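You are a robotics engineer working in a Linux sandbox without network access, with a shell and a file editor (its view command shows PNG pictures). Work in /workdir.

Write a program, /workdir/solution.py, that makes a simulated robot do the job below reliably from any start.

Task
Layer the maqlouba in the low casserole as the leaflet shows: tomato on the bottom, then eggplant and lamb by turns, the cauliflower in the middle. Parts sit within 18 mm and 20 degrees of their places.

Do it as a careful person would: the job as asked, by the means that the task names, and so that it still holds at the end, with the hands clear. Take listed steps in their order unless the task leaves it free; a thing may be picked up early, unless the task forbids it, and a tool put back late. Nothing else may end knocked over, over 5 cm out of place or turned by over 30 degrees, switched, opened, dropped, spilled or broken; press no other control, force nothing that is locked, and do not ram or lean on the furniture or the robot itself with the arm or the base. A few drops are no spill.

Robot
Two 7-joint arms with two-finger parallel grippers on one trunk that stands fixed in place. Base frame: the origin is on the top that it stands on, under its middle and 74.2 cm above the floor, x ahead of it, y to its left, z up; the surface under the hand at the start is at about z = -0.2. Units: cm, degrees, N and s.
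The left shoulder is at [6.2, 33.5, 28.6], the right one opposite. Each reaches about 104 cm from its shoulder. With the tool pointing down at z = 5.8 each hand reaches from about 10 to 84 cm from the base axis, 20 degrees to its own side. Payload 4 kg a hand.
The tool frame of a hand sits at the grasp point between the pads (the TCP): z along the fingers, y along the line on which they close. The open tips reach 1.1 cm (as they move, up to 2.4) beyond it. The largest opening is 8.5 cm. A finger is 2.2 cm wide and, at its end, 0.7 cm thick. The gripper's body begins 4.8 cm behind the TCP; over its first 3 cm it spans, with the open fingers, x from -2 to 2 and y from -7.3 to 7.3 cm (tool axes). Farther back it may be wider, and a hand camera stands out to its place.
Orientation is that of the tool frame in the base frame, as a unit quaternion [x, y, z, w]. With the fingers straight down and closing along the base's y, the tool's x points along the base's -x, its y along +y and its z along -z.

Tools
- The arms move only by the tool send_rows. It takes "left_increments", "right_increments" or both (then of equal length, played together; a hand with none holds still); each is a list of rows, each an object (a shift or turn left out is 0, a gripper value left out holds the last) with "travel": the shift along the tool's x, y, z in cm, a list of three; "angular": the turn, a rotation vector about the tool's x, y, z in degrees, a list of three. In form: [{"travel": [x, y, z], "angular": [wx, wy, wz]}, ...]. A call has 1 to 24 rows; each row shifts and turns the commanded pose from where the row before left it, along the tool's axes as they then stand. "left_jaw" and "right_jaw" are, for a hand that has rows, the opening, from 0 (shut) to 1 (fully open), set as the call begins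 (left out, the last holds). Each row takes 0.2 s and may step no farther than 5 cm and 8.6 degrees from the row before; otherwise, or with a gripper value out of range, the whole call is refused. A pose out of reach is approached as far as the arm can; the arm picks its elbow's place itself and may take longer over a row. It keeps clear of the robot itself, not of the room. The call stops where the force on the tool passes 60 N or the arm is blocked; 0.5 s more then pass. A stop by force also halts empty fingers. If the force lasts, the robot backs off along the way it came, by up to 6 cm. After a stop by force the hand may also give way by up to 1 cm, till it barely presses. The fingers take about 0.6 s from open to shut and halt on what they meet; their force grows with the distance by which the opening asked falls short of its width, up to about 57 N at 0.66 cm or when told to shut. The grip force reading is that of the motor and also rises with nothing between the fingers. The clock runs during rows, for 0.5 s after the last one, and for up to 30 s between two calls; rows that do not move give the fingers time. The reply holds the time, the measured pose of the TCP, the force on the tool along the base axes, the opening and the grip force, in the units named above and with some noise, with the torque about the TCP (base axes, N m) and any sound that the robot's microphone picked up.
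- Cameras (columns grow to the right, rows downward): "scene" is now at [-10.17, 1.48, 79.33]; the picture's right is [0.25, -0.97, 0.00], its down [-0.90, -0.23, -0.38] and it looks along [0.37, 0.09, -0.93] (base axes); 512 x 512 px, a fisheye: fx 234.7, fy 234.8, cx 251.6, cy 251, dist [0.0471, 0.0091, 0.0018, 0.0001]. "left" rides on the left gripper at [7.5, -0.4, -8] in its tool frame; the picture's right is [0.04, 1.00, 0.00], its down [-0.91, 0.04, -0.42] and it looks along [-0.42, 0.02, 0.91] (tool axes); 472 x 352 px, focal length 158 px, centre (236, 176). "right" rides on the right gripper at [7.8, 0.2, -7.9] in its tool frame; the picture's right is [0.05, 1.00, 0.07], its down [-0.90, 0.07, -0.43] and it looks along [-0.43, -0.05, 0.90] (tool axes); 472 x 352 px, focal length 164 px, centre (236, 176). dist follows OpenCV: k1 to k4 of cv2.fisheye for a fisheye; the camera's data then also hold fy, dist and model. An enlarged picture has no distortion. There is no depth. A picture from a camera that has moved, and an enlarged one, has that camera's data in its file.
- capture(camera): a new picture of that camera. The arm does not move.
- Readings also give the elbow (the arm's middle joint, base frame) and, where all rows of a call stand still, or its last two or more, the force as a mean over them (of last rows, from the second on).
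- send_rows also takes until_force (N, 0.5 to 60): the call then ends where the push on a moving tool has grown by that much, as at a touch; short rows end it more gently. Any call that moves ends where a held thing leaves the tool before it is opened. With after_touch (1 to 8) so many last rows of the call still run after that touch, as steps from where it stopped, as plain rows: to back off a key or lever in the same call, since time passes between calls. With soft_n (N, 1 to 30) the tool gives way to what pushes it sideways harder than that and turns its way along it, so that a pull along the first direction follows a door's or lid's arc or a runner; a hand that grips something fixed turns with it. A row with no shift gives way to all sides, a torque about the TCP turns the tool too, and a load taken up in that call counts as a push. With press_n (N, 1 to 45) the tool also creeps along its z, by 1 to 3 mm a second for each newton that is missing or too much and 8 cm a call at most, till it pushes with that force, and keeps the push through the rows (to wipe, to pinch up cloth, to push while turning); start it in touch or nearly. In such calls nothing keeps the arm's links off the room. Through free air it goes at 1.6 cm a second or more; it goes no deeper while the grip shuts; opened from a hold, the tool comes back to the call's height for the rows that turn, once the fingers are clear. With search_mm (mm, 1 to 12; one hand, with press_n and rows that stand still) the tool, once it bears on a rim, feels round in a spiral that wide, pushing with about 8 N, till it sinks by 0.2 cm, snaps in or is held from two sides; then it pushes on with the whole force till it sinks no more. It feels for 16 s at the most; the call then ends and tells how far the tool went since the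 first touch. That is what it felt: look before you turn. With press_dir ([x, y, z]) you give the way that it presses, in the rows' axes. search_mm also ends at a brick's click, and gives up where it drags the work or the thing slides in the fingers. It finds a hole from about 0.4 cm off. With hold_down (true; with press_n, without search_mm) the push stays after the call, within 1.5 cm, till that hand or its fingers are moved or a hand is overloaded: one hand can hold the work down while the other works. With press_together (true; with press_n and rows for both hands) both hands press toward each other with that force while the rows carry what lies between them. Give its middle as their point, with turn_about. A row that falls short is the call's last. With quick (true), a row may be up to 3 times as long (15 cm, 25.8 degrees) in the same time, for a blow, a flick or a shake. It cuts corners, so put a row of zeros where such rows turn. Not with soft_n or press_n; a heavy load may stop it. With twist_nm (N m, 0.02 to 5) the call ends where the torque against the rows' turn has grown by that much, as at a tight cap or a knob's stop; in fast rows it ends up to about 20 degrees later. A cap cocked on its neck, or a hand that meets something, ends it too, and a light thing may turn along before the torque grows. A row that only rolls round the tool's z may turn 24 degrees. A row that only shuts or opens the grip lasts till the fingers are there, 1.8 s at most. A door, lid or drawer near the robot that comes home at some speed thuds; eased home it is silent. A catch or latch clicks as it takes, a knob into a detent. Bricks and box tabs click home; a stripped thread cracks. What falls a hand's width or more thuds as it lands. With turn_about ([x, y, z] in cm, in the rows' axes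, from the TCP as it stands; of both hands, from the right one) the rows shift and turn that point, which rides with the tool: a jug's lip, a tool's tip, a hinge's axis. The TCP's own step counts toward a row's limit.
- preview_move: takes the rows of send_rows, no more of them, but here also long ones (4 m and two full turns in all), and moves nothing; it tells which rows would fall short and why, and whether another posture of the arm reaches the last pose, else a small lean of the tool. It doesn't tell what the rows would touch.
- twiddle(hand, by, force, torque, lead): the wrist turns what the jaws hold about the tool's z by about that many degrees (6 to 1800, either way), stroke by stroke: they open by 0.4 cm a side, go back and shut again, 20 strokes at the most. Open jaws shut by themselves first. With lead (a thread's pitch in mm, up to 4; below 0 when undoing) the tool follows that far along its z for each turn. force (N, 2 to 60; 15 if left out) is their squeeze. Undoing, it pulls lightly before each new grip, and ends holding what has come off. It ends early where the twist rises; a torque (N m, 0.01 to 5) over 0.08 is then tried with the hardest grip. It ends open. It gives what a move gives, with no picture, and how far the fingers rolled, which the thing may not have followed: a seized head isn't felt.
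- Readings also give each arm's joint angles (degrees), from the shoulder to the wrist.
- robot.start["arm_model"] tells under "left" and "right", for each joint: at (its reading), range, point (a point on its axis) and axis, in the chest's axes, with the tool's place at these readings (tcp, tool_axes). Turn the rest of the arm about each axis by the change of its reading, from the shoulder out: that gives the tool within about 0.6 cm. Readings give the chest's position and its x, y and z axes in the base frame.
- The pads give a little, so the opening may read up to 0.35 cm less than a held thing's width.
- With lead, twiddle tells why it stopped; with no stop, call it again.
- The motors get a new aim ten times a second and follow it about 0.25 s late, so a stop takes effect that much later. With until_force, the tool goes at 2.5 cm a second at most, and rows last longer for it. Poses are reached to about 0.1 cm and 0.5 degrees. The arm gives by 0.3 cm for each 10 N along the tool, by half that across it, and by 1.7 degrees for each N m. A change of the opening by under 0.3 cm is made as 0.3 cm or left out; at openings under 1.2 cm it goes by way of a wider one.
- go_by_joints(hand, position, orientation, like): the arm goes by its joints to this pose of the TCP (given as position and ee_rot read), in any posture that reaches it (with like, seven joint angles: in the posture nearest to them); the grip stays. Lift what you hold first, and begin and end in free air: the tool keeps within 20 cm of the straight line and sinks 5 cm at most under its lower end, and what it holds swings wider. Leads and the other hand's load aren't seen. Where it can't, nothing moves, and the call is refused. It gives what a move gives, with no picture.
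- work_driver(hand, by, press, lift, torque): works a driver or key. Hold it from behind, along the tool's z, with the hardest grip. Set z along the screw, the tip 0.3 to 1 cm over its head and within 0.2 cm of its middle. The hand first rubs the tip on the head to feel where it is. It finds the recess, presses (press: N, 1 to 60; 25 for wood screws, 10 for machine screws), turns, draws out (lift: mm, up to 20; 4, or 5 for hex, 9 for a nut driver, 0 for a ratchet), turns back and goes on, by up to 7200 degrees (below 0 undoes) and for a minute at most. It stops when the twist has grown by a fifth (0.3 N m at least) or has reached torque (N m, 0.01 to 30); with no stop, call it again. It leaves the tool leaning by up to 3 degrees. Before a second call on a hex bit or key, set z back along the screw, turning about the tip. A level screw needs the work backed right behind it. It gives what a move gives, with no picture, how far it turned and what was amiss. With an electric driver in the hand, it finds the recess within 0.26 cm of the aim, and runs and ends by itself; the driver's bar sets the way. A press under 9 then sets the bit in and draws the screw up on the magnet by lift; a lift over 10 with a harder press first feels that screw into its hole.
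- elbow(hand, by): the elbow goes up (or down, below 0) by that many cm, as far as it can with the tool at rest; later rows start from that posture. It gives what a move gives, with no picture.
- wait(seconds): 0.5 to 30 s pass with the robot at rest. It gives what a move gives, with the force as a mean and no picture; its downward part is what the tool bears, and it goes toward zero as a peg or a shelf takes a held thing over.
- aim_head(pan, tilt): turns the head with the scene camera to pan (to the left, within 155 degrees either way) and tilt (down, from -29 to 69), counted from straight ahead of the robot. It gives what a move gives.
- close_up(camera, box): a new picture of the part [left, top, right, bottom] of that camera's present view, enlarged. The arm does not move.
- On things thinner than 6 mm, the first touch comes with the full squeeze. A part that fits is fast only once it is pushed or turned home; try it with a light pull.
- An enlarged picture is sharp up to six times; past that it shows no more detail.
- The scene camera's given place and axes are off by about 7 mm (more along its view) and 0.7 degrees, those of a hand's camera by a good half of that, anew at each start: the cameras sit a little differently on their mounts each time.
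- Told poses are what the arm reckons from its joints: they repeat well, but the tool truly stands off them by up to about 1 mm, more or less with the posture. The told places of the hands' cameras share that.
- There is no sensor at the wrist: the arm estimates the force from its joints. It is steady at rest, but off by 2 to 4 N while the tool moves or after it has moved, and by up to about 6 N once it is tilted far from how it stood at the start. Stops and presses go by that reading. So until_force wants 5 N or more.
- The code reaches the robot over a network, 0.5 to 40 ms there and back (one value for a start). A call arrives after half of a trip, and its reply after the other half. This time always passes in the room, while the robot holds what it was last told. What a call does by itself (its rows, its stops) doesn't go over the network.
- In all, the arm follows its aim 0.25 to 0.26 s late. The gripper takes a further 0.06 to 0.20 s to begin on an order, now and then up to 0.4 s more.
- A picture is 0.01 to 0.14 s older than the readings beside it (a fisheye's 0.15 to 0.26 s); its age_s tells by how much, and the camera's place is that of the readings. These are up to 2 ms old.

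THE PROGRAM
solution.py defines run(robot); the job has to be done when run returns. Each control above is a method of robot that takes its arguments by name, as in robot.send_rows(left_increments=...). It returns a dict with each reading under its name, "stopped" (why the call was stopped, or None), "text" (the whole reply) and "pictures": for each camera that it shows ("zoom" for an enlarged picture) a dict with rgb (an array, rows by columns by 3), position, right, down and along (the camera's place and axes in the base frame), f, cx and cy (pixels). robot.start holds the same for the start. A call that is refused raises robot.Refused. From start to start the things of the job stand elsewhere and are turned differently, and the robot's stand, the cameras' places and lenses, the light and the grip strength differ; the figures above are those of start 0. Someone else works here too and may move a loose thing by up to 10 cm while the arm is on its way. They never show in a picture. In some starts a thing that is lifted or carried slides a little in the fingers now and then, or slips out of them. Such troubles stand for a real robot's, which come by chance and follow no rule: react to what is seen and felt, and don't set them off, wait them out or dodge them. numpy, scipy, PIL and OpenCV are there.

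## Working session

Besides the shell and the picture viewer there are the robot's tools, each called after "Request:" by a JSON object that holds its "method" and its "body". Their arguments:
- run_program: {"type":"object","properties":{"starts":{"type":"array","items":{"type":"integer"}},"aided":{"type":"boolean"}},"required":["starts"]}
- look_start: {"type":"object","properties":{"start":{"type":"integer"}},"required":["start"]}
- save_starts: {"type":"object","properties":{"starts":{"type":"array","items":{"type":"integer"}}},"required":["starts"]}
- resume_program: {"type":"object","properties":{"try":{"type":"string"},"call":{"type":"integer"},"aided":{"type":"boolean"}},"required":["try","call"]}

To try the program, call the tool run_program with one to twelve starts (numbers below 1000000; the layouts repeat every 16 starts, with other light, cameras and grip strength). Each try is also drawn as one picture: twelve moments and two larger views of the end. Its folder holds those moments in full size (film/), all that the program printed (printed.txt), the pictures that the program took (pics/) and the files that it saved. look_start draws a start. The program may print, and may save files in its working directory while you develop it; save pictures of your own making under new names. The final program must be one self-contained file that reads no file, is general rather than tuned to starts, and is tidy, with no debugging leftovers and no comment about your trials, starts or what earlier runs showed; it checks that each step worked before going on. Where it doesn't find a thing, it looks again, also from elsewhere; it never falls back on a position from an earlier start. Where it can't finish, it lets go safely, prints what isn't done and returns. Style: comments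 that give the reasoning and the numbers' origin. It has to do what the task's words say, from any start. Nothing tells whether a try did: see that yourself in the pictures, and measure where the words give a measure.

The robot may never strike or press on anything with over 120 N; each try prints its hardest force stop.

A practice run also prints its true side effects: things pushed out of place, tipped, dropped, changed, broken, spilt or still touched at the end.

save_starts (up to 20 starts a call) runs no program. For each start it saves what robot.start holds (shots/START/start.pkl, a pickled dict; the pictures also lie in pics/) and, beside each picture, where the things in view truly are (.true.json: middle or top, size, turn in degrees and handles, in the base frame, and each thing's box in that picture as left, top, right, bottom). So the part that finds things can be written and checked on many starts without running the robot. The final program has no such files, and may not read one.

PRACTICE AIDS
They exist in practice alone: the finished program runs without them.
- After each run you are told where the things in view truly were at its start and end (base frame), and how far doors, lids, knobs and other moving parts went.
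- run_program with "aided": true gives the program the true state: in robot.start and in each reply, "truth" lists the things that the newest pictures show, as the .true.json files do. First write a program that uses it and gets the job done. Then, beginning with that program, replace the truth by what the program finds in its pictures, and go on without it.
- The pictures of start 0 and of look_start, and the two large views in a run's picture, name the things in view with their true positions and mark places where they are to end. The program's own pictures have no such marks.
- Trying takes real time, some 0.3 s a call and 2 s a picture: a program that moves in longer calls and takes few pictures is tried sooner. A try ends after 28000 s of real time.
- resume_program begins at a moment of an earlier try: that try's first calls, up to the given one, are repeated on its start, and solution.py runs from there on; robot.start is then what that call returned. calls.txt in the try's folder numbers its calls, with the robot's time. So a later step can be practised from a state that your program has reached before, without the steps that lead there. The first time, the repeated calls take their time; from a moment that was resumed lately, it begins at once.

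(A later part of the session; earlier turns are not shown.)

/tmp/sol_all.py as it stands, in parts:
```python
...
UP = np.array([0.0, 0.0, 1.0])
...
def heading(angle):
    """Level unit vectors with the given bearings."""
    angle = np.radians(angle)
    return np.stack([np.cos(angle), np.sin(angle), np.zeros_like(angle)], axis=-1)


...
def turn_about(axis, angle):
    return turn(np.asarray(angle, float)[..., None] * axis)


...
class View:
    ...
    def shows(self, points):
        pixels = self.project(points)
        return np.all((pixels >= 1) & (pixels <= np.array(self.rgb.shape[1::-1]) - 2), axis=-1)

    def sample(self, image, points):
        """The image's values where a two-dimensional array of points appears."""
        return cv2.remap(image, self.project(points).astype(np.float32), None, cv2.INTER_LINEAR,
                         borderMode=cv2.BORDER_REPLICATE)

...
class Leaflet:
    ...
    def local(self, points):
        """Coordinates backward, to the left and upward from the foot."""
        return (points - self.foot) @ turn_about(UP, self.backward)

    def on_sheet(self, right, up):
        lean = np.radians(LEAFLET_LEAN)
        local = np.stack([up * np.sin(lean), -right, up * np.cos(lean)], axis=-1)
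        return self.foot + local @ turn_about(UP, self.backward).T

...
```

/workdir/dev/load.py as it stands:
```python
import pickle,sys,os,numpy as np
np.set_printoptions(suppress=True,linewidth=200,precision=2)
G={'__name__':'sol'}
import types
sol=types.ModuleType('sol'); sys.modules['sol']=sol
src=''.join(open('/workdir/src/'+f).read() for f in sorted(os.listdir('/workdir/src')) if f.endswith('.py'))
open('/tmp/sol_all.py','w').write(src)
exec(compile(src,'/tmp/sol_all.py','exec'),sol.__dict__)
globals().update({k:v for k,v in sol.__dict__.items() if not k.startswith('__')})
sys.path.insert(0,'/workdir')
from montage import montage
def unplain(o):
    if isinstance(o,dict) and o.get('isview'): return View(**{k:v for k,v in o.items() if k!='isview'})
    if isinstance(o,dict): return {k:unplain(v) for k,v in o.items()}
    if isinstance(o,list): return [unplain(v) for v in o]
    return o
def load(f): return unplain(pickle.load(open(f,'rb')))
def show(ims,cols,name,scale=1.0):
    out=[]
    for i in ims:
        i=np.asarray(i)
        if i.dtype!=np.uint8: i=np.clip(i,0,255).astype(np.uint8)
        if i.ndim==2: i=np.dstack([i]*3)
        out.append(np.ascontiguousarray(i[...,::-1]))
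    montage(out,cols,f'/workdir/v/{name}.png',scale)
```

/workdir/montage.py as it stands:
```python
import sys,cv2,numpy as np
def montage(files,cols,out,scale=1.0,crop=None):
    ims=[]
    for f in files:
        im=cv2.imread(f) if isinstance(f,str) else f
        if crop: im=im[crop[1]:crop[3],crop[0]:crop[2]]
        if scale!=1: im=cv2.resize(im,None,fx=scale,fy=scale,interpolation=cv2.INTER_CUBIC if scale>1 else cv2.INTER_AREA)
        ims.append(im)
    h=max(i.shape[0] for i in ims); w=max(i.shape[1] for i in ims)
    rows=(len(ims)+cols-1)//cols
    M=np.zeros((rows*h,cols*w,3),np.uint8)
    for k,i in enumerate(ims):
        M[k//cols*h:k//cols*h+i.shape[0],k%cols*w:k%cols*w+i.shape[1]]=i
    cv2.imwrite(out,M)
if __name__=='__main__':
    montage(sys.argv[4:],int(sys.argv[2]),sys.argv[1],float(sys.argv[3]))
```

Request:
{"method": "run_program", "body": {"starts": [17,20,53,58,29,30], "aided": true}}

```text
start 17: the program ran to its end; ended at 185 s after 111 calls; force stops 0; side effects: none; picture: runs/013_start17/film.png
truly, at the start (base frame, cm): low casserole middle [39.2, -27.9, 3.5], turned -91.0 degrees; tomato slice middle [30.4, -45.2, 1.2], turned -149.0 degrees; tomato slice middle [15.1, -48.6, 0.0], turned 174.0 degrees; tomato slice middle [28.7, -76.0, 0.0], turned 11.0 degrees; tomato slice middle [43.9, -62.9, 1.2], turned 41.0 degrees; tomato slice middle [32.0, -61.3, 1.2], turned -97.0 degrees; tomato slice middle [24.1, -5.6, 1.2], turned -102.0 degrees; tomato slice middle [51.8, -59.5, 1.2], turned 25.0 degrees; eggplant slice middle [50.2, -47.3, 1.4], turned 56.0 degrees; lamb chunk middle [17.5, -9.7, 1.0], turned -80.0 degrees; eggplant slice middle [52.0, 7.2, 0.2], turned 44.0 degrees; lamb chunk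 middle [32.3, -3.8, 2.2], turned 52.0 degrees; eggplant slice middle [47.4, -11.0, 1.3], turned 172.0 degrees; lamb chunk middle [28.4, 4.6, 2.2], turned 162.0 degrees; cauliflower floret middle [42.2, 13.3, 1.0], turned 69.0 degrees; white cutting board middle [40.9, -55.5, 0.0], turned -82.0 degrees
truly, at the end (base frame, cm): low casserole middle [39.2, -27.9, 3.5], turned -91.0 degrees; tomato slice middle [30.4, -45.2, 1.2], turned -149.0 degrees; tomato slice middle [15.1, -48.6, 0.0], turned 174.0 degrees; tomato slice middle [28.7, -76.0, 0.0], turned 11.0 degrees; tomato slice middle [43.9, -62.9, 1.2], turned 41.0 degrees; tomato slice middle [32.0, -61.3, 1.2], turned -97.0 degrees; tomato slice middle [24.1, -5.6, 1.2], turned -102.0 degrees; tomato slice middle [51.8, -59.5, 1.2], turned 25.0 degrees; eggplant slice middle [50.2, -47.3, 1.4], turned 56.0 degrees; lamb chunk middle [17.5, -9.7, 1.0], turned -80.0 degrees; eggplant slice middle [52.0, 7.2, 0.2], turned 44.0 degrees; lamb chunk middle [32.3, -3.8, 2.2], turned 52.0 degrees; eggplant slice middle [47.4, -11.0, 1.3], turned 172.0 degrees; lamb chunk middle [28.4, 4.6, 2.2], turned 162.0 degrees; cauliflower floret middle [42.2, 13.3, 1.0], turned 69.0 degrees; white cutting board middle [40.9, -55.5, 0.0], turned -82.0 degrees

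start 20: the program ran to its end; ended at 187 s after 110 calls; force stops 0; side effects: none; picture: runs/013_start20/film.png
truly, at the start (base frame, cm): low casserole middle [29.4, -16.6, 3.6], turned -95.0 degrees; tomato slice middle [29.9, 12.6, 1.2], turned -36.0 degrees; tomato slice middle [6.1, -43.8, 0.0], turned -111.0 degrees; tomato slice middle [21.5, -60.0, 0.0], turned 100.0 degrees; tomato slice middle [7.6, -53.4, 0.0], turned -89.0 degrees; tomato slice middle [30.6, -53.7, 1.1], turned -25.0 degrees; tomato slice middle [37.8, -36.0, 1.1], turned 154.0 degrees; tomato slice middle [41.3, -50.5, 0.7], turned -160.0 degrees; eggplant slice middle [11.6, 19.6, 0.1], turned -125.0 degrees; lamb chunk middle [9.8, 8.1, 0.9], turned 133.0 degrees; eggplant slice middle [20.3, -33.9, 1.3], turned 24.0 degrees; lamb chunk middle [23.0, 6.5, 2.2], turned 37.0 degrees; eggplant slice middle [25.5, 24.2, 0.1], turned -164.0 degrees; lamb chunk middle [36.3, 2.8, 2.2], turned -26.0 degrees; cauliflower floret middle [40.2, 18.4, 2.2], turned -153.0 degrees; leaflet middle [56.8, -16.2, 12.6], turned -91.0 degrees
truly, at the end (base frame, cm): low casserole middle [29.4, -16.6, 3.6], turned -95.0 degrees; tomato slice middle [29.9, 12.6, 1.2], turned -36.0 degrees; tomato slice middle [6.1, -43.8, 0.0], turned -111.0 degrees; tomato slice middle [21.5, -60.0, 0.0], turned 100.0 degrees; tomato slice middle [7.6, -53.4, 0.0], turned -89.0 degrees; tomato slice middle [30.6, -53.7, 1.1], turned -25.0 degrees; tomato slice middle [37.8, -36.0, 1.1], turned 154.0 degrees; tomato slice middle [41.3, -50.5, 0.7], turned -160.0 degrees; eggplant slice middle [11.6, 19.6, 0.1], turned -125.0 degrees; lamb chunk middle [9.8, 8.1, 0.9], turned 133.0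 degrees; eggplant slice middle [20.3, -33.9, 1.3], turned 24.0 degrees; lamb chunk middle [23.0, 6.5, 2.2], turned 37.0 degrees; eggplant slice middle [25.5, 24.2, 0.1], turned -164.0 degrees; lamb chunk middle [36.3, 2.8, 2.2], turned -26.0 degrees; cauliflower floret middle [40.2, 18.4, 2.2], turned -153.0 degrees; white cutting board middle [27.8, -43.8, -0.1], turned -99.0 degrees

start 53: the program ran to its end; ended at 200 s after 113 calls; force stops 0; side effects: none; picture: runs/013_start53/film.png
truly, at the start (base frame, cm): low casserole middle [34.6, -5.0, 3.8], turned -94.0 degrees; tomato slice middle [26.2, 28.6, 1.4], turned -148.0 degrees; tomato slice middle [20.1, -34.7, 1.4], turned -147.0 degrees; tomato slice middle [11.3, -23.0, 0.2], turned 35.0 degrees; tomato slice middle [27.0, -37.6, 1.4], turned -76.0 degrees; tomato slice middle [45.8, -34.3, 1.0], turned 119.0 degrees; tomato slice middle [27.8, -46.6, 1.4], turned 21.0 degrees; eggplant slice middle [36.6, 26.6, 1.5], turned -72.0 degrees; lamb chunk middle [44.4, 17.9, 2.4], turned 58.0 degrees; eggplant slice middle [34.5, -26.4, 1.6], turned 92.0 degrees; lamb chunk middle [14.5, 6.8, 1.2], turned 15.0 degrees; eggplant slice middle [38.5, 34.3, 0.4], turned 118.0 degrees; lamb chunk middle [51.8, 31.8, 1.4], turned -30.0 degrees; cauliflower floret middle [37.8, 13.4, 2.4], turned -13.0 degrees; small serving board middle [36.1, 20.2, 0.2], turned -95.0 degrees; leaflet middle [61.3, -8.3, 12.9], turned -96.0 degrees
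truly, at the end (base frame, cm): low casserole middle [34.6, -5.0, 3.8], turned -94.0 degrees; tomato slice middle [26.2, 28.6, 1.4], turned -148.0 degrees; tomato slice middle [20.1, -34.7, 1.4], turned -147.0 degrees; tomato slice middle [11.3, -23.0, 0.2], turned 35.0 degrees; tomato slice middle [13.8, -49.9, 0.2], turned 90.0 degrees; tomato slice middle [27.0, -37.6, 1.4], turned -76.0 degrees; tomato slice middle [45.8, -34.3, 1.0], turned 119.0 degrees; tomato slice middle [27.8, -46.6, 1.4], turned 21.0 degrees; eggplant slice middle [36.6, 26.6, 1.5], turned -72.0 degrees; lamb chunk middle [44.4, 17.9, 2.4], turned 58.0 degrees; eggplant slice middle [34.5, -26.4, 1.6], turned 92.0 degrees; lamb chunk middle [14.5, 6.8, 1.2], turned 15.0 degrees; eggplant slice middle [38.5, 34.3, 0.4], turned 118.0 degrees; lamb chunk middle [51.8, 31.8, 1.4], turned -30.0 degrees; cauliflower floret middle [37.8, 13.4, 2.4], turned -13.0 degrees; white cutting board middle [29.8, -33.4, 0.2], turned -97.0 degrees

start 58: the program ran to its end; ended at 185 s after 108 calls; force stops 0; side effects: none; picture: runs/013_start58/film.png
truly, at the start (base frame, cm): low casserole middle [44.8, -22.8, 3.6], turned -58.0 degrees; tomato slice middle [35.9, -46.1, 0.4], turned -22.0 degrees; tomato slice middle [42.1, -57.1, 0.4], turned 78.0 degrees; tomato slice middle [58.7, -69.0, 0.4], turned -9.0 degrees; tomato slice middle [79.3, -52.2, 1.2], turned 77.0 degrees; tomato slice middle [61.5, -40.8, 1.6], turned -126.0 degrees; tomato slice middle [20.3, -2.5, 1.6], turned -149.0 degrees; tomato slice middle [77.0, -39.4, 1.6], turned 172.0 degrees; eggplant slice middle [8.6, -12.9, 0.5], turned -122.0 degrees; lamb chunk middle [23.0, -19.5, 2.5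], turned 41.0 degrees; eggplant slice middle [70.1, -30.8, 1.7], turned -80.0 degrees; lamb chunk middle [26.8, -12.7, 2.5], turned 38.0 degrees; eggplant slice middle [35.3, 11.0, 0.5], turned 162.0 degrees; lamb chunk middle [16.2, 3.2, 1.2], turned -175.0 degrees; cauliflower floret middle [35.9, 0.6, 2.6], turned -97.0 degrees; leaflet middle [62.4, 0.5, 13.1], turned -45.0 degrees
truly, at the end (base frame, cm): low casserole middle [44.8, -22.8, 3.6], turned -58.0 degrees; tomato slice middle [35.9, -46.1, 0.4], turned -22.0 degrees; tomato slice middle [42.1, -57.1, 0.4], turned 78.0 degrees; tomato slice middle [58.7, -69.0, 0.4], turned -9.0 degrees; tomato slice middle [79.3, -52.2, 1.2], turned 77.0 degrees; tomato slice middle [61.5, -40.8, 1.6], turned -126.0 degrees; tomato slice middle [20.3, -2.5, 1.6], turned -149.0 degrees; tomato slice middle [77.0, -39.4, 1.6], turned 172.0 degrees; eggplant slice middle [8.6, -12.9, 0.5], turned -122.0 degrees; lamb chunk middle [23.0, -19.5, 2.5], turned 41.0 degrees; eggplant slice middle [70.1, -30.8, 1.7], turned -80.0 degrees; lamb chunk middle [26.8, -12.7, 2.5], turned 38.0 degrees; eggplant slice middle [35.3, 11.0, 0.5], turned 162.0 degrees; lamb chunk middle [16.2, 3.2, 1.2], turned -175.0 degrees; cauliflower floret middle [35.9, 0.6, 2.6], turned -97.0 degrees; small serving board middle [26.3, -6.1, 0.4], turned -47.0 degrees

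start 29: the program ran to its end; ended at 195 s after 113 calls; force stops 0; side effects: none; picture: runs/013_start29/film.png
truly, at the start (base frame, cm): low casserole middle [32.3, -15.1, 3.1], turned -79.0 degrees; tomato slice middle [23.1, -41.7, 1.0], turned -76.0 degrees; tomato slice middle [17.6, -59.4, 0.9], turned 20.0 degrees; tomato slice middle [32.1, -42.1, 1.0], turned 34.0 degrees; tomato slice middle [10.1, -23.1, -0.3], turned 2.0 degrees; tomato slice middle [40.9, -39.9, 1.0], turned -85.0 degrees; tomato slice middle [33.2, -52.6, 1.0], turned 8.0 degrees; eggplant slice middle [16.3, 11.9, -0.1], turned 157.0 degrees; lamb chunk middle [35.9, 1.7, 1.9], turned 107.0 degrees; eggplant slice middle [27.3, 15.3, 1.1], turned -37.0 degrees; lamb chunk middle [26.6, 4.6, 1.9], turned -15.0 degrees; eggplant slice middle [38.6, 22.7, -0.1], turned -83.0 degrees; lamb chunk middle [11.3, -5.6, 0.7], turned 88.0 degrees; cauliflower floret middle [48.4, 14.0, 1.1], turned -127.0 degrees; leaflet middle [60.2, -15.4, 12.4], turned -92.0 degrees; white cutting board middle [32.6, -48.6, -0.2], turned -92.0 degrees
truly, at the end (base frame, cm): low casserole middle [32.3, -15.1, 3.1], turned -79.0 degrees; tomato slice middle [23.1, -41.7, 1.0], turned -76.0 degrees; tomato slice middle [11.0, -48.0, -0.3], turned 154.0 degrees; tomato slice middle [17.6, -59.4, 0.9], turned 20.0 degrees; tomato slice middle [32.1, -42.1, 1.0], turned 34.0 degrees; tomato slice middle [10.1, -23.1, -0.3], turned 2.0 degrees; tomato slice middle [40.9, -39.9, 1.0], turned -85.0 degrees; tomato slice middle [33.2, -52.6, 1.0], turned 8.0 degrees; eggplant slice middle [16.3, 11.9, -0.1], turned 157.0 degrees; lamb chunk middle [35.9, 1.7, 1.9], turned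 107.0 degrees; eggplant slice middle [27.3, 15.3, 1.1], turned -37.0 degrees; lamb chunk middle [26.6, 4.6, 1.9], turned -15.0 degrees; eggplant slice middle [38.6, 22.7, -0.1], turned -83.0 degrees; lamb chunk middle [11.3, -5.6, 0.7], turned 88.0 degrees; cauliflower floret middle [48.4, 14.0, 1.1], turned -127.0 degrees; white cutting board middle [32.6, -48.6, -0.2], turned -92.0 degrees

start 30: the program ran to its end; ended at 201 s after 114 calls; force stops 0; side effects: none; picture: runs/013_start30/film.png
truly, at the start (base frame, cm): low casserole middle [37.5, 8.4, 4.1], turned -93.0 degrees; tomato slice middle [39.6, 38.3, 1.6], turned 45.0 degrees; tomato slice middle [14.6, -12.8, 0.4], turned 79.0 degrees; tomato slice middle [16.4, -36.7, 0.4], turned -120.0 degrees; tomato slice middle [28.0, -14.6, 1.6], turned -81.0 degrees; tomato slice middle [32.2, -32.1, 1.6], turned 161.0 degrees; tomato slice middle [44.8, -14.0, 1.6], turned -72.0 degrees; tomato slice middle [48.8, -27.3, 1.6], turned 91.0 degrees; eggplant slice middle [49.7, 45.4, 0.6], turned 81.0 degrees; lamb chunk middle [19.7, 39.9, 1.4], turned -118.0 degrees; eggplant slice middle [18.4, 32.0, 0.6], turned -15.0 degrees; lamb chunk middle [56.3, 38.9, 1.4], turned -85.0 degrees; eggplant slice middle [39.3, -24.7, 1.7], turned 104.0 degrees; lamb chunk middle [37.3, 44.8, 1.4], turned 179.0 degrees; cauliflower floret middle [27.1, 46.3, 1.5], turned -3.0 degrees; leaflet middle [64.7, 7.4, 13.0], turned -93.0 degrees
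truly, at the end (base frame, cm): low casserole middle [37.5, 8.4, 4.1], turned -93.0 degrees; tomato slice middle [39.6, 38.3, 1.6], turned 45.0 degrees; tomato slice middle [14.6, -12.8, 0.4], turned 79.0 degrees; tomato slice middle [16.4, -36.7, 0.4], turned -120.0 degrees; tomato slice middle [28.0, -14.6, 1.6], turned -81.0 degrees; tomato slice middle [32.2, -32.1, 1.6], turned 161.0 degrees; tomato slice middle [44.8, -14.0, 1.6], turned -72.0 degrees; tomato slice middle [48.8, -27.3, 1.6], turned 91.0 degrees; eggplant slice middle [49.7, 45.4, 0.6], turned 81.0 degrees; lamb chunk middle [19.7, 39.9, 1.4], turned -118.0 degrees; eggplant slice middle [18.4, 32.0, 0.6], turned -15.0 degrees; lamb chunk middle [56.3, 38.9, 1.4], turned -85.0 degrees; eggplant slice middle [39.3, -24.7, 1.7], turned 104.0 degrees; lamb chunk middle [37.3, 44.8, 1.4], turned 179.0 degrees; cauliflower floret middle [27.1, 46.3, 1.5], turned -3.0 degrees; small serving board middle [38.0, 33.3, 0.4], turned -93.0 degrees
```

```bash
cd /workdir && head -12 runs/013_start58/log.txt | cut -c1-170; grep -h -i "stopp\|short\|NOVIEW" runs/013*/log.txt | cut -c1-200; grep -c "^elbow" runs/013*/log.txt
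python3 - <<'E'
import sys; sys.path.insert(0,'dev')
from load import *
import glob
fs=sorted(glob.glob('runs/01[123]*/survey.pkl'))
print(fs)
Ds=[load(f) for f in fs]
show([D['pot'].rgb for D in Ds],5,'pots',0.6)
show([D['leaflet'].rgb for D in Ds],4,'leaflets',0.8)
E
```

```text
left None [33.   9.2 33. ] [33.03  9.21 33.01] [ 23.6   8.1 -20.4  94.1   3.   78.3  -3.1] [ 0. 78.  0.] [11.49 31.2  70.3 ]
elbow [ 23.6   8.1 -20.4  94.1   3.   78.3  -3.1] [11.49 31.2  70.3 ] None
left None [19.5 21.1 47. ] [19.5  21.06 47.03] [ 18.9 -17.1 -12.6  89.5  -3.7 107.1   9.2] [  0. 107.   0.] [-5.61 37.58 68.8 ]
left None [24. 33. 47.] [24.04 33.   47.01] [  4.7 -16.8   2.9  90.    0.9 106.8  -1.7] [  0. 107.   0.] [-6.   34.49 68.89]
right None [ 33.7 -56.   33. ] [ 33.75 -56.04  32.88] [-44.8   7.3  -5.6  94.6   0.8  78.   -0.8] [-0. 78. -0.] [  9.4  -37.1   70.29]
elbow [-44.8   7.3  -5.6  94.6   0.8  78.   -0.8] [  9.4  -37.1   70.29] None
right None [ 19.8 -44.5  47. ] [ 19.87 -44.55  46.95] [-48.7 -16.8  -4.9  90.   -1.5 106.6   3.8] [ -0. 107.  -0.] [ -2.4  -24.18  68.91]
right None [ 24. -33.  47.] [ 24.08 -33.03  46.94] [-35.6 -17.8 -19.6  89.4  -6.  107.5  15. ] [  0. 107.   0.] [ -4.91 -25.9   68.61]
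left None [30. 33. 20.] [30.03 33.   19.95] [  3.6  -0.6   3.9 129.5   0.   51.3   0.1] [ 0. 51.  0.] [ 5.72 33.58 70.7 ]
right None [ 30. -33.  20.] [ 30.05 -33.07  19.88] [-32.7   0.5 -32.2 128.7   0.5  50.9   0.1] [ 0. 51.  0.] [  5.69 -33.6   70.71]
left None 7 0.0 [29.62 28.85 19.93] [  8.4  -0.4  -1.  129.4  -0.2  51.3   0.5] [-0. 51. -0.] 0.6
right None 14 0.0 [ 25.33 -56.07  19.84] [-55.8   7.6  -6.  120.8   0.8  51.6  -0.8] [-0. 52. -0.] 1.1
NOVIEW Piece(kind='tomato', size=array([5.6, 5.6, 1.3]), centre=array([  6.1, -43.8,   0. ]), axes=array([[1., 0., 0.],
runs/013_start17/log.txt:5
runs/013_start20/log.txt:6
runs/013_start29/log.txt:7
runs/013_start30/log.txt:8
runs/013_start53/log.txt:9
runs/013_start58/log.txt:5
['runs/011_start1/survey.pkl', 'runs/011_start14/survey.pkl', 'runs/012_start10/survey.pkl', 'runs/012_start9/survey.pkl', 'runs/013_start17/survey.pkl', 'runs/013_start20/survey.pkl', 'runs/013_start29/survey.pkl', 'runs/013_start30/survey.pkl', 'runs/013_start53/survey.pkl', 'runs/013_start58/survey.pkl']
```

View /workdir/v/pots.png

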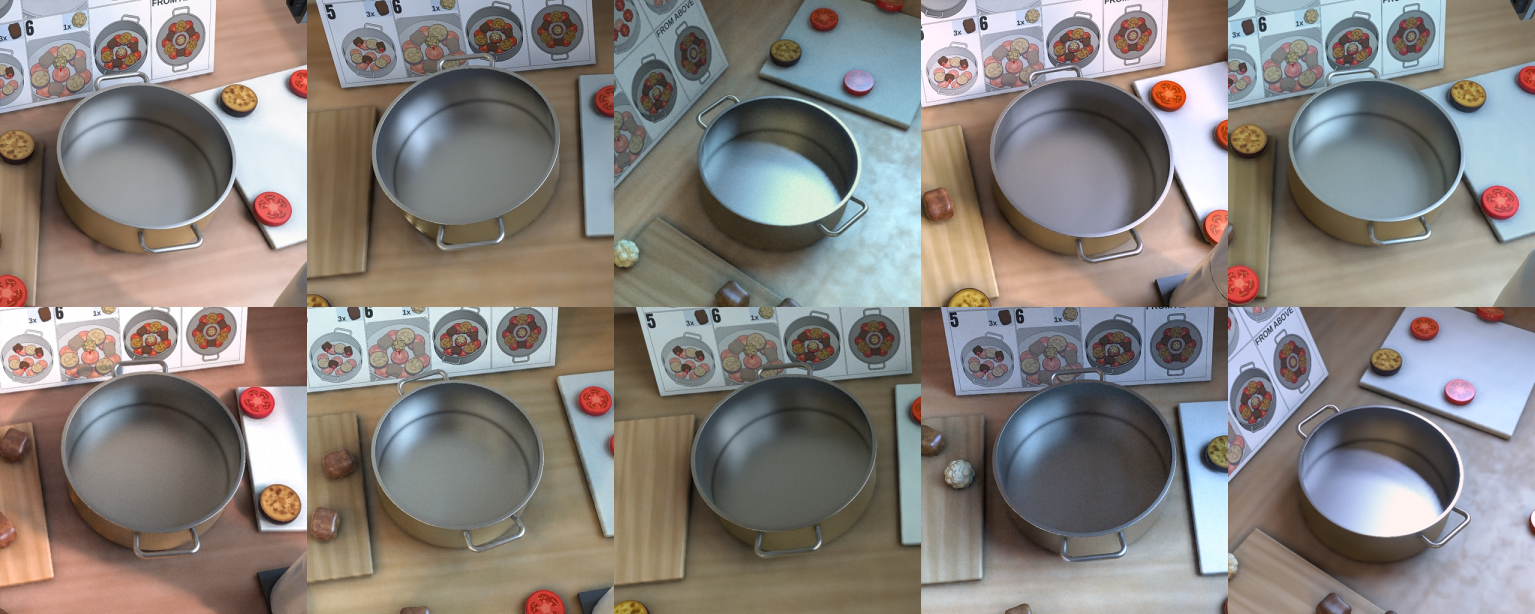

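View /workdir/v/leaflets.png

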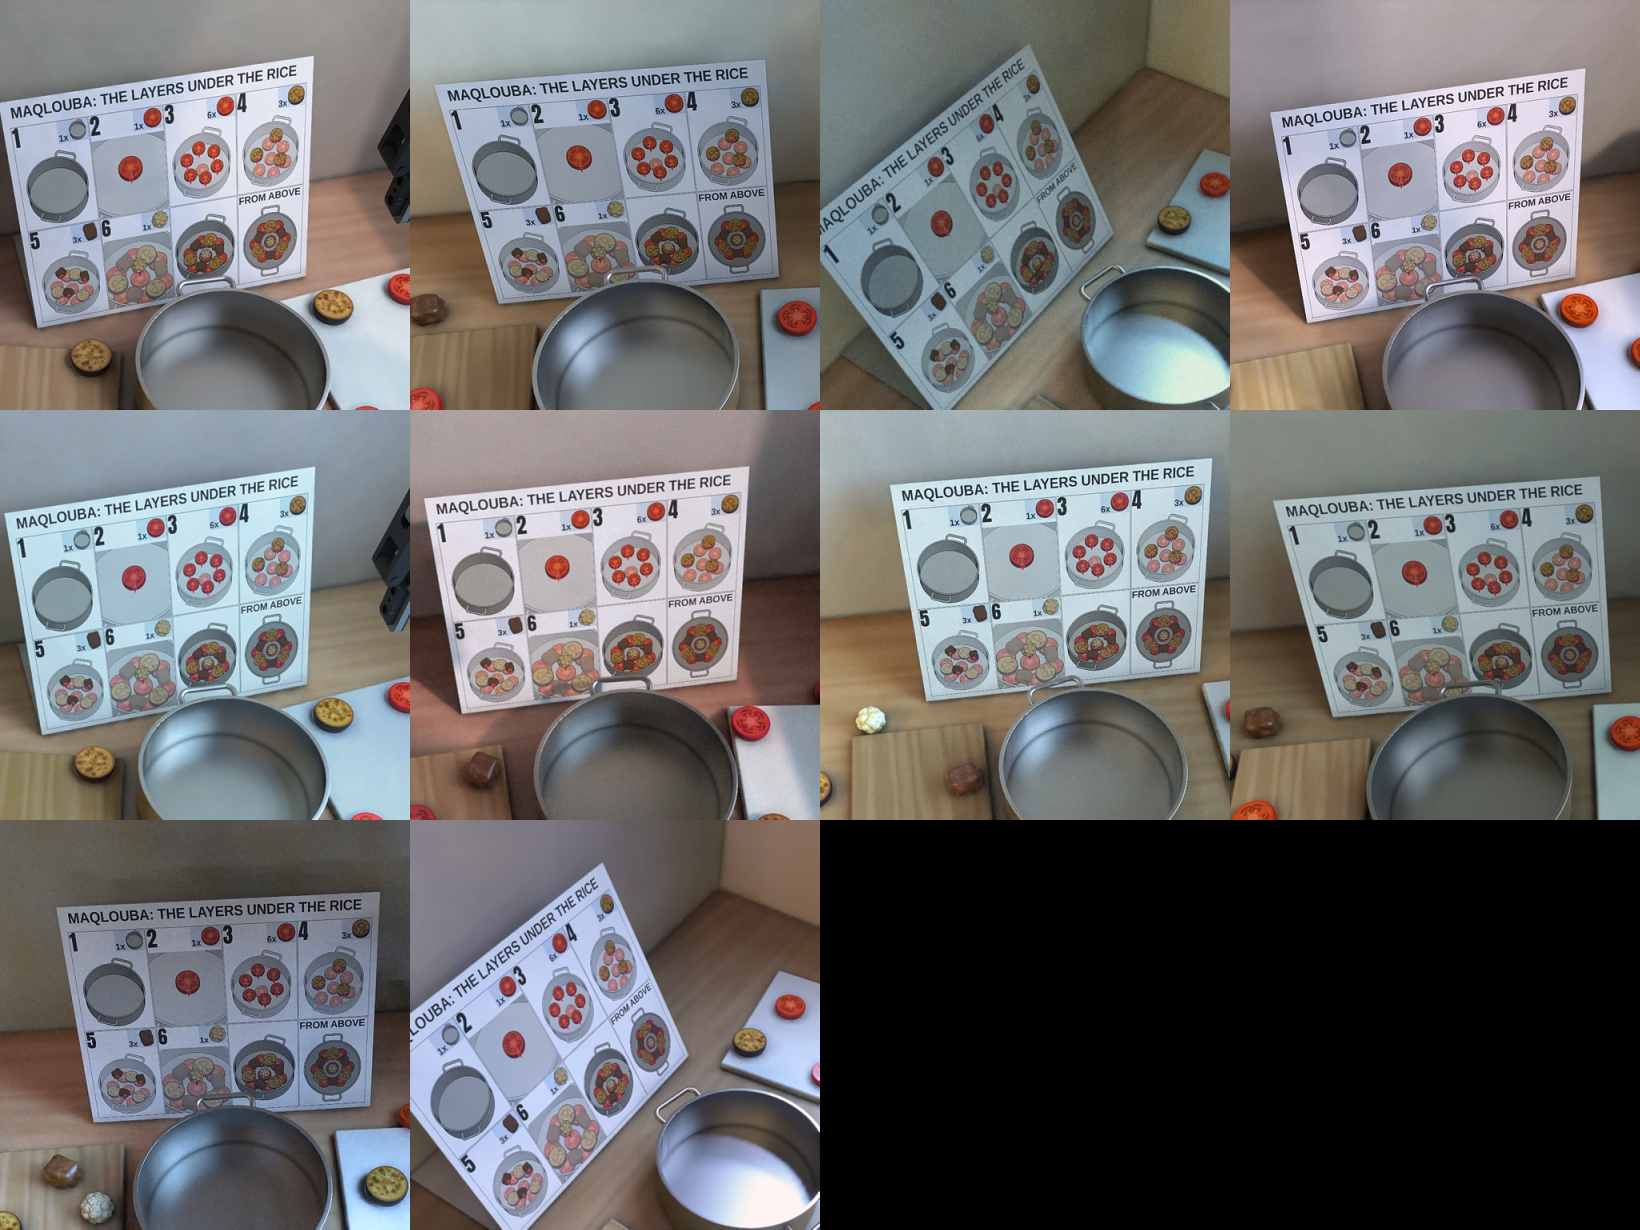

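```bash
cd /workdir && cat >> dev/load.py <<'E'
import glob
def surveys():
    return [(f.split('/')[-2].split('start')[1],load(f)) for f in sorted(glob.glob('/workdir/runs/*/survey.pkl')) if '010_' not in f]
E
python3 - <<'E'
import sys; sys.path.insert(0,'dev')
from load import *
out=[]
for n,D in surveys()[2:]:
    x,y=np.meshgrid(np.arange(85,-10,-.25),np.arange(65,-90,-.25),indexing='ij')
    P=np.stack([x,y,x*0+1.2],-1)
    M=D['scene'].sample(D['scene'].rgb,P)//2
    for v in D['tiles']:
        m=v.shows(P); M[m]=v.sample(v.rgb,P)[m]
    out.append(M)
show(out[:6],3,'top',0.9)
E
```

```text
(no output)
```

View /workdir/v/top.png

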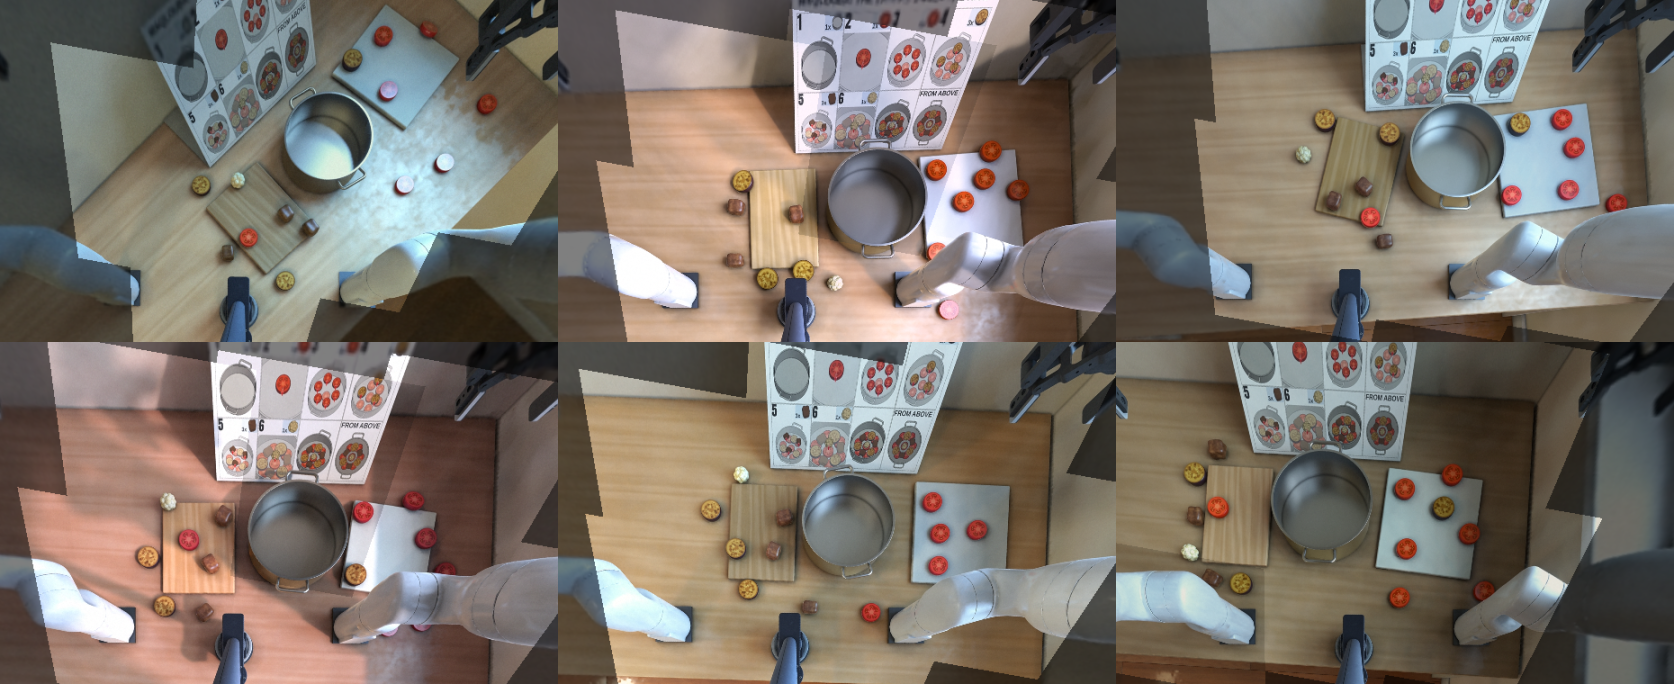

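```bash
cd /workdir && python3 - <<'E'
import sys; sys.path.insert(0,'dev')
from load import *
out=[];out2=[]
for n,D in surveys()[2:]:
    pot=[t for t in D['truth'] if t['name']=='low casserole'][0]
    c=np.array([*pot['centre'][:2],pot['foot_top_z'][1]]); s=pot['size'][0]/24.7
    x,y=np.meshgrid(np.arange(18,-18,-.1),np.arange(14,-14,-.1),indexing='ij')
    P=c+s*np.stack([x,y,x*0],-1)@turn_about(UP,pot['yaw']+90).T
    if n in('9','20','58'):
      for v in [D['pot'],D['left_pot'][0][0],D['left_pot'][1][0],D['right_pot'][2][0],D['right_pot'][3][0]]:
        out.append(v.sample(v.rgb,P)*v.shows(P)[...,None])
    lf=[t for t in D['truth'] if t['name']=='leaflet']
    if lf:
        L=Leaflet(np.array([*lf[0]['centre'][:2],lf[0]['foot_top_z'][0]])-9.65*heading(lf[0]['yaw']+90),lf[0]['yaw']+90)
        up,right=np.meshgrid(np.arange(33,-3,-.1),np.arange(-25,25,.1),indexing='ij')
        v=D['leaflet']; out2.append(v.sample(v.rgb,L.on_sheet(right,up))); print(n,lf[0],L.local(c))
show(out,5,'potrect',1); show(out2[:3],3,'leafrect',1)
E
```

```text
10 {'name': 'leaflet', 'centre': [62.4, 0.5, 13.1], 'size': [42.0, 19.3, 26.5], 'yaw': -45.0, 'tilt': 0, 'foot_top_z': [-0.2, 26.3]} [-19.27  -4.03   7.6 ]
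9 {'name': 'leaflet', 'centre': [56.0, -20.7, 12.4], 'size': [42.0, 19.3, 26.5], 'yaw': -89.0, 'tilt': 0, 'foot_top_z': [-0.9, 25.7]} [-17.35  -0.03   8.6 ]
17 {'name': 'leaflet', 'centre': [66.1, -24.6, 12.7], 'size': [42.0, 19.3, 26.5], 'yaw': -86.0, 'tilt': 0, 'foot_top_z': [-0.6, 25.9]} [-17.41  -1.42   8.2 ]
20 {'name': 'leaflet', 'centre': [56.8, -16.2, 12.6], 'size': [42.0, 19.3, 26.5], 'yaw': -91.0, 'tilt': 0, 'foot_top_z': [-0.7, 25.9]} [-17.74  -0.88   8.6 ]
29 {'name': 'leaflet', 'centre': [60.2, -15.4, 12.4], 'size': [42.0, 19.3, 26.5], 'yaw': -92.0, 'tilt': 0, 'foot_top_z': [-0.9, 25.7]} [-18.24  -0.67   8.1 ]
30 {'name': 'leaflet', 'centre': [64.7, 7.4, 13.0], 'size': [42.0, 19.3, 26.5], 'yaw': -93.0, 'tilt': 0, 'foot_top_z': [-0.2, 26.3]} [-17.57  -0.42   8.6 ]
53 {'name': 'leaflet', 'centre': [61.3, -8.3, 12.9], 'size': [42.0, 19.3, 26.5], 'yaw': -96.0, 'tilt': 0, 'foot_top_z': [-0.4, 26.1]} [-17.25   0.49   8.5 ]
58 {'name': 'leaflet', 'centre': [62.4, 0.5, 13.1], 'size': [42.0, 19.3, 26.5], 'yaw': -45.0, 'tilt': 0, 'foot_top_z': [-0.2, 26.3]} [-19.27  -4.03   7.6 ]
```

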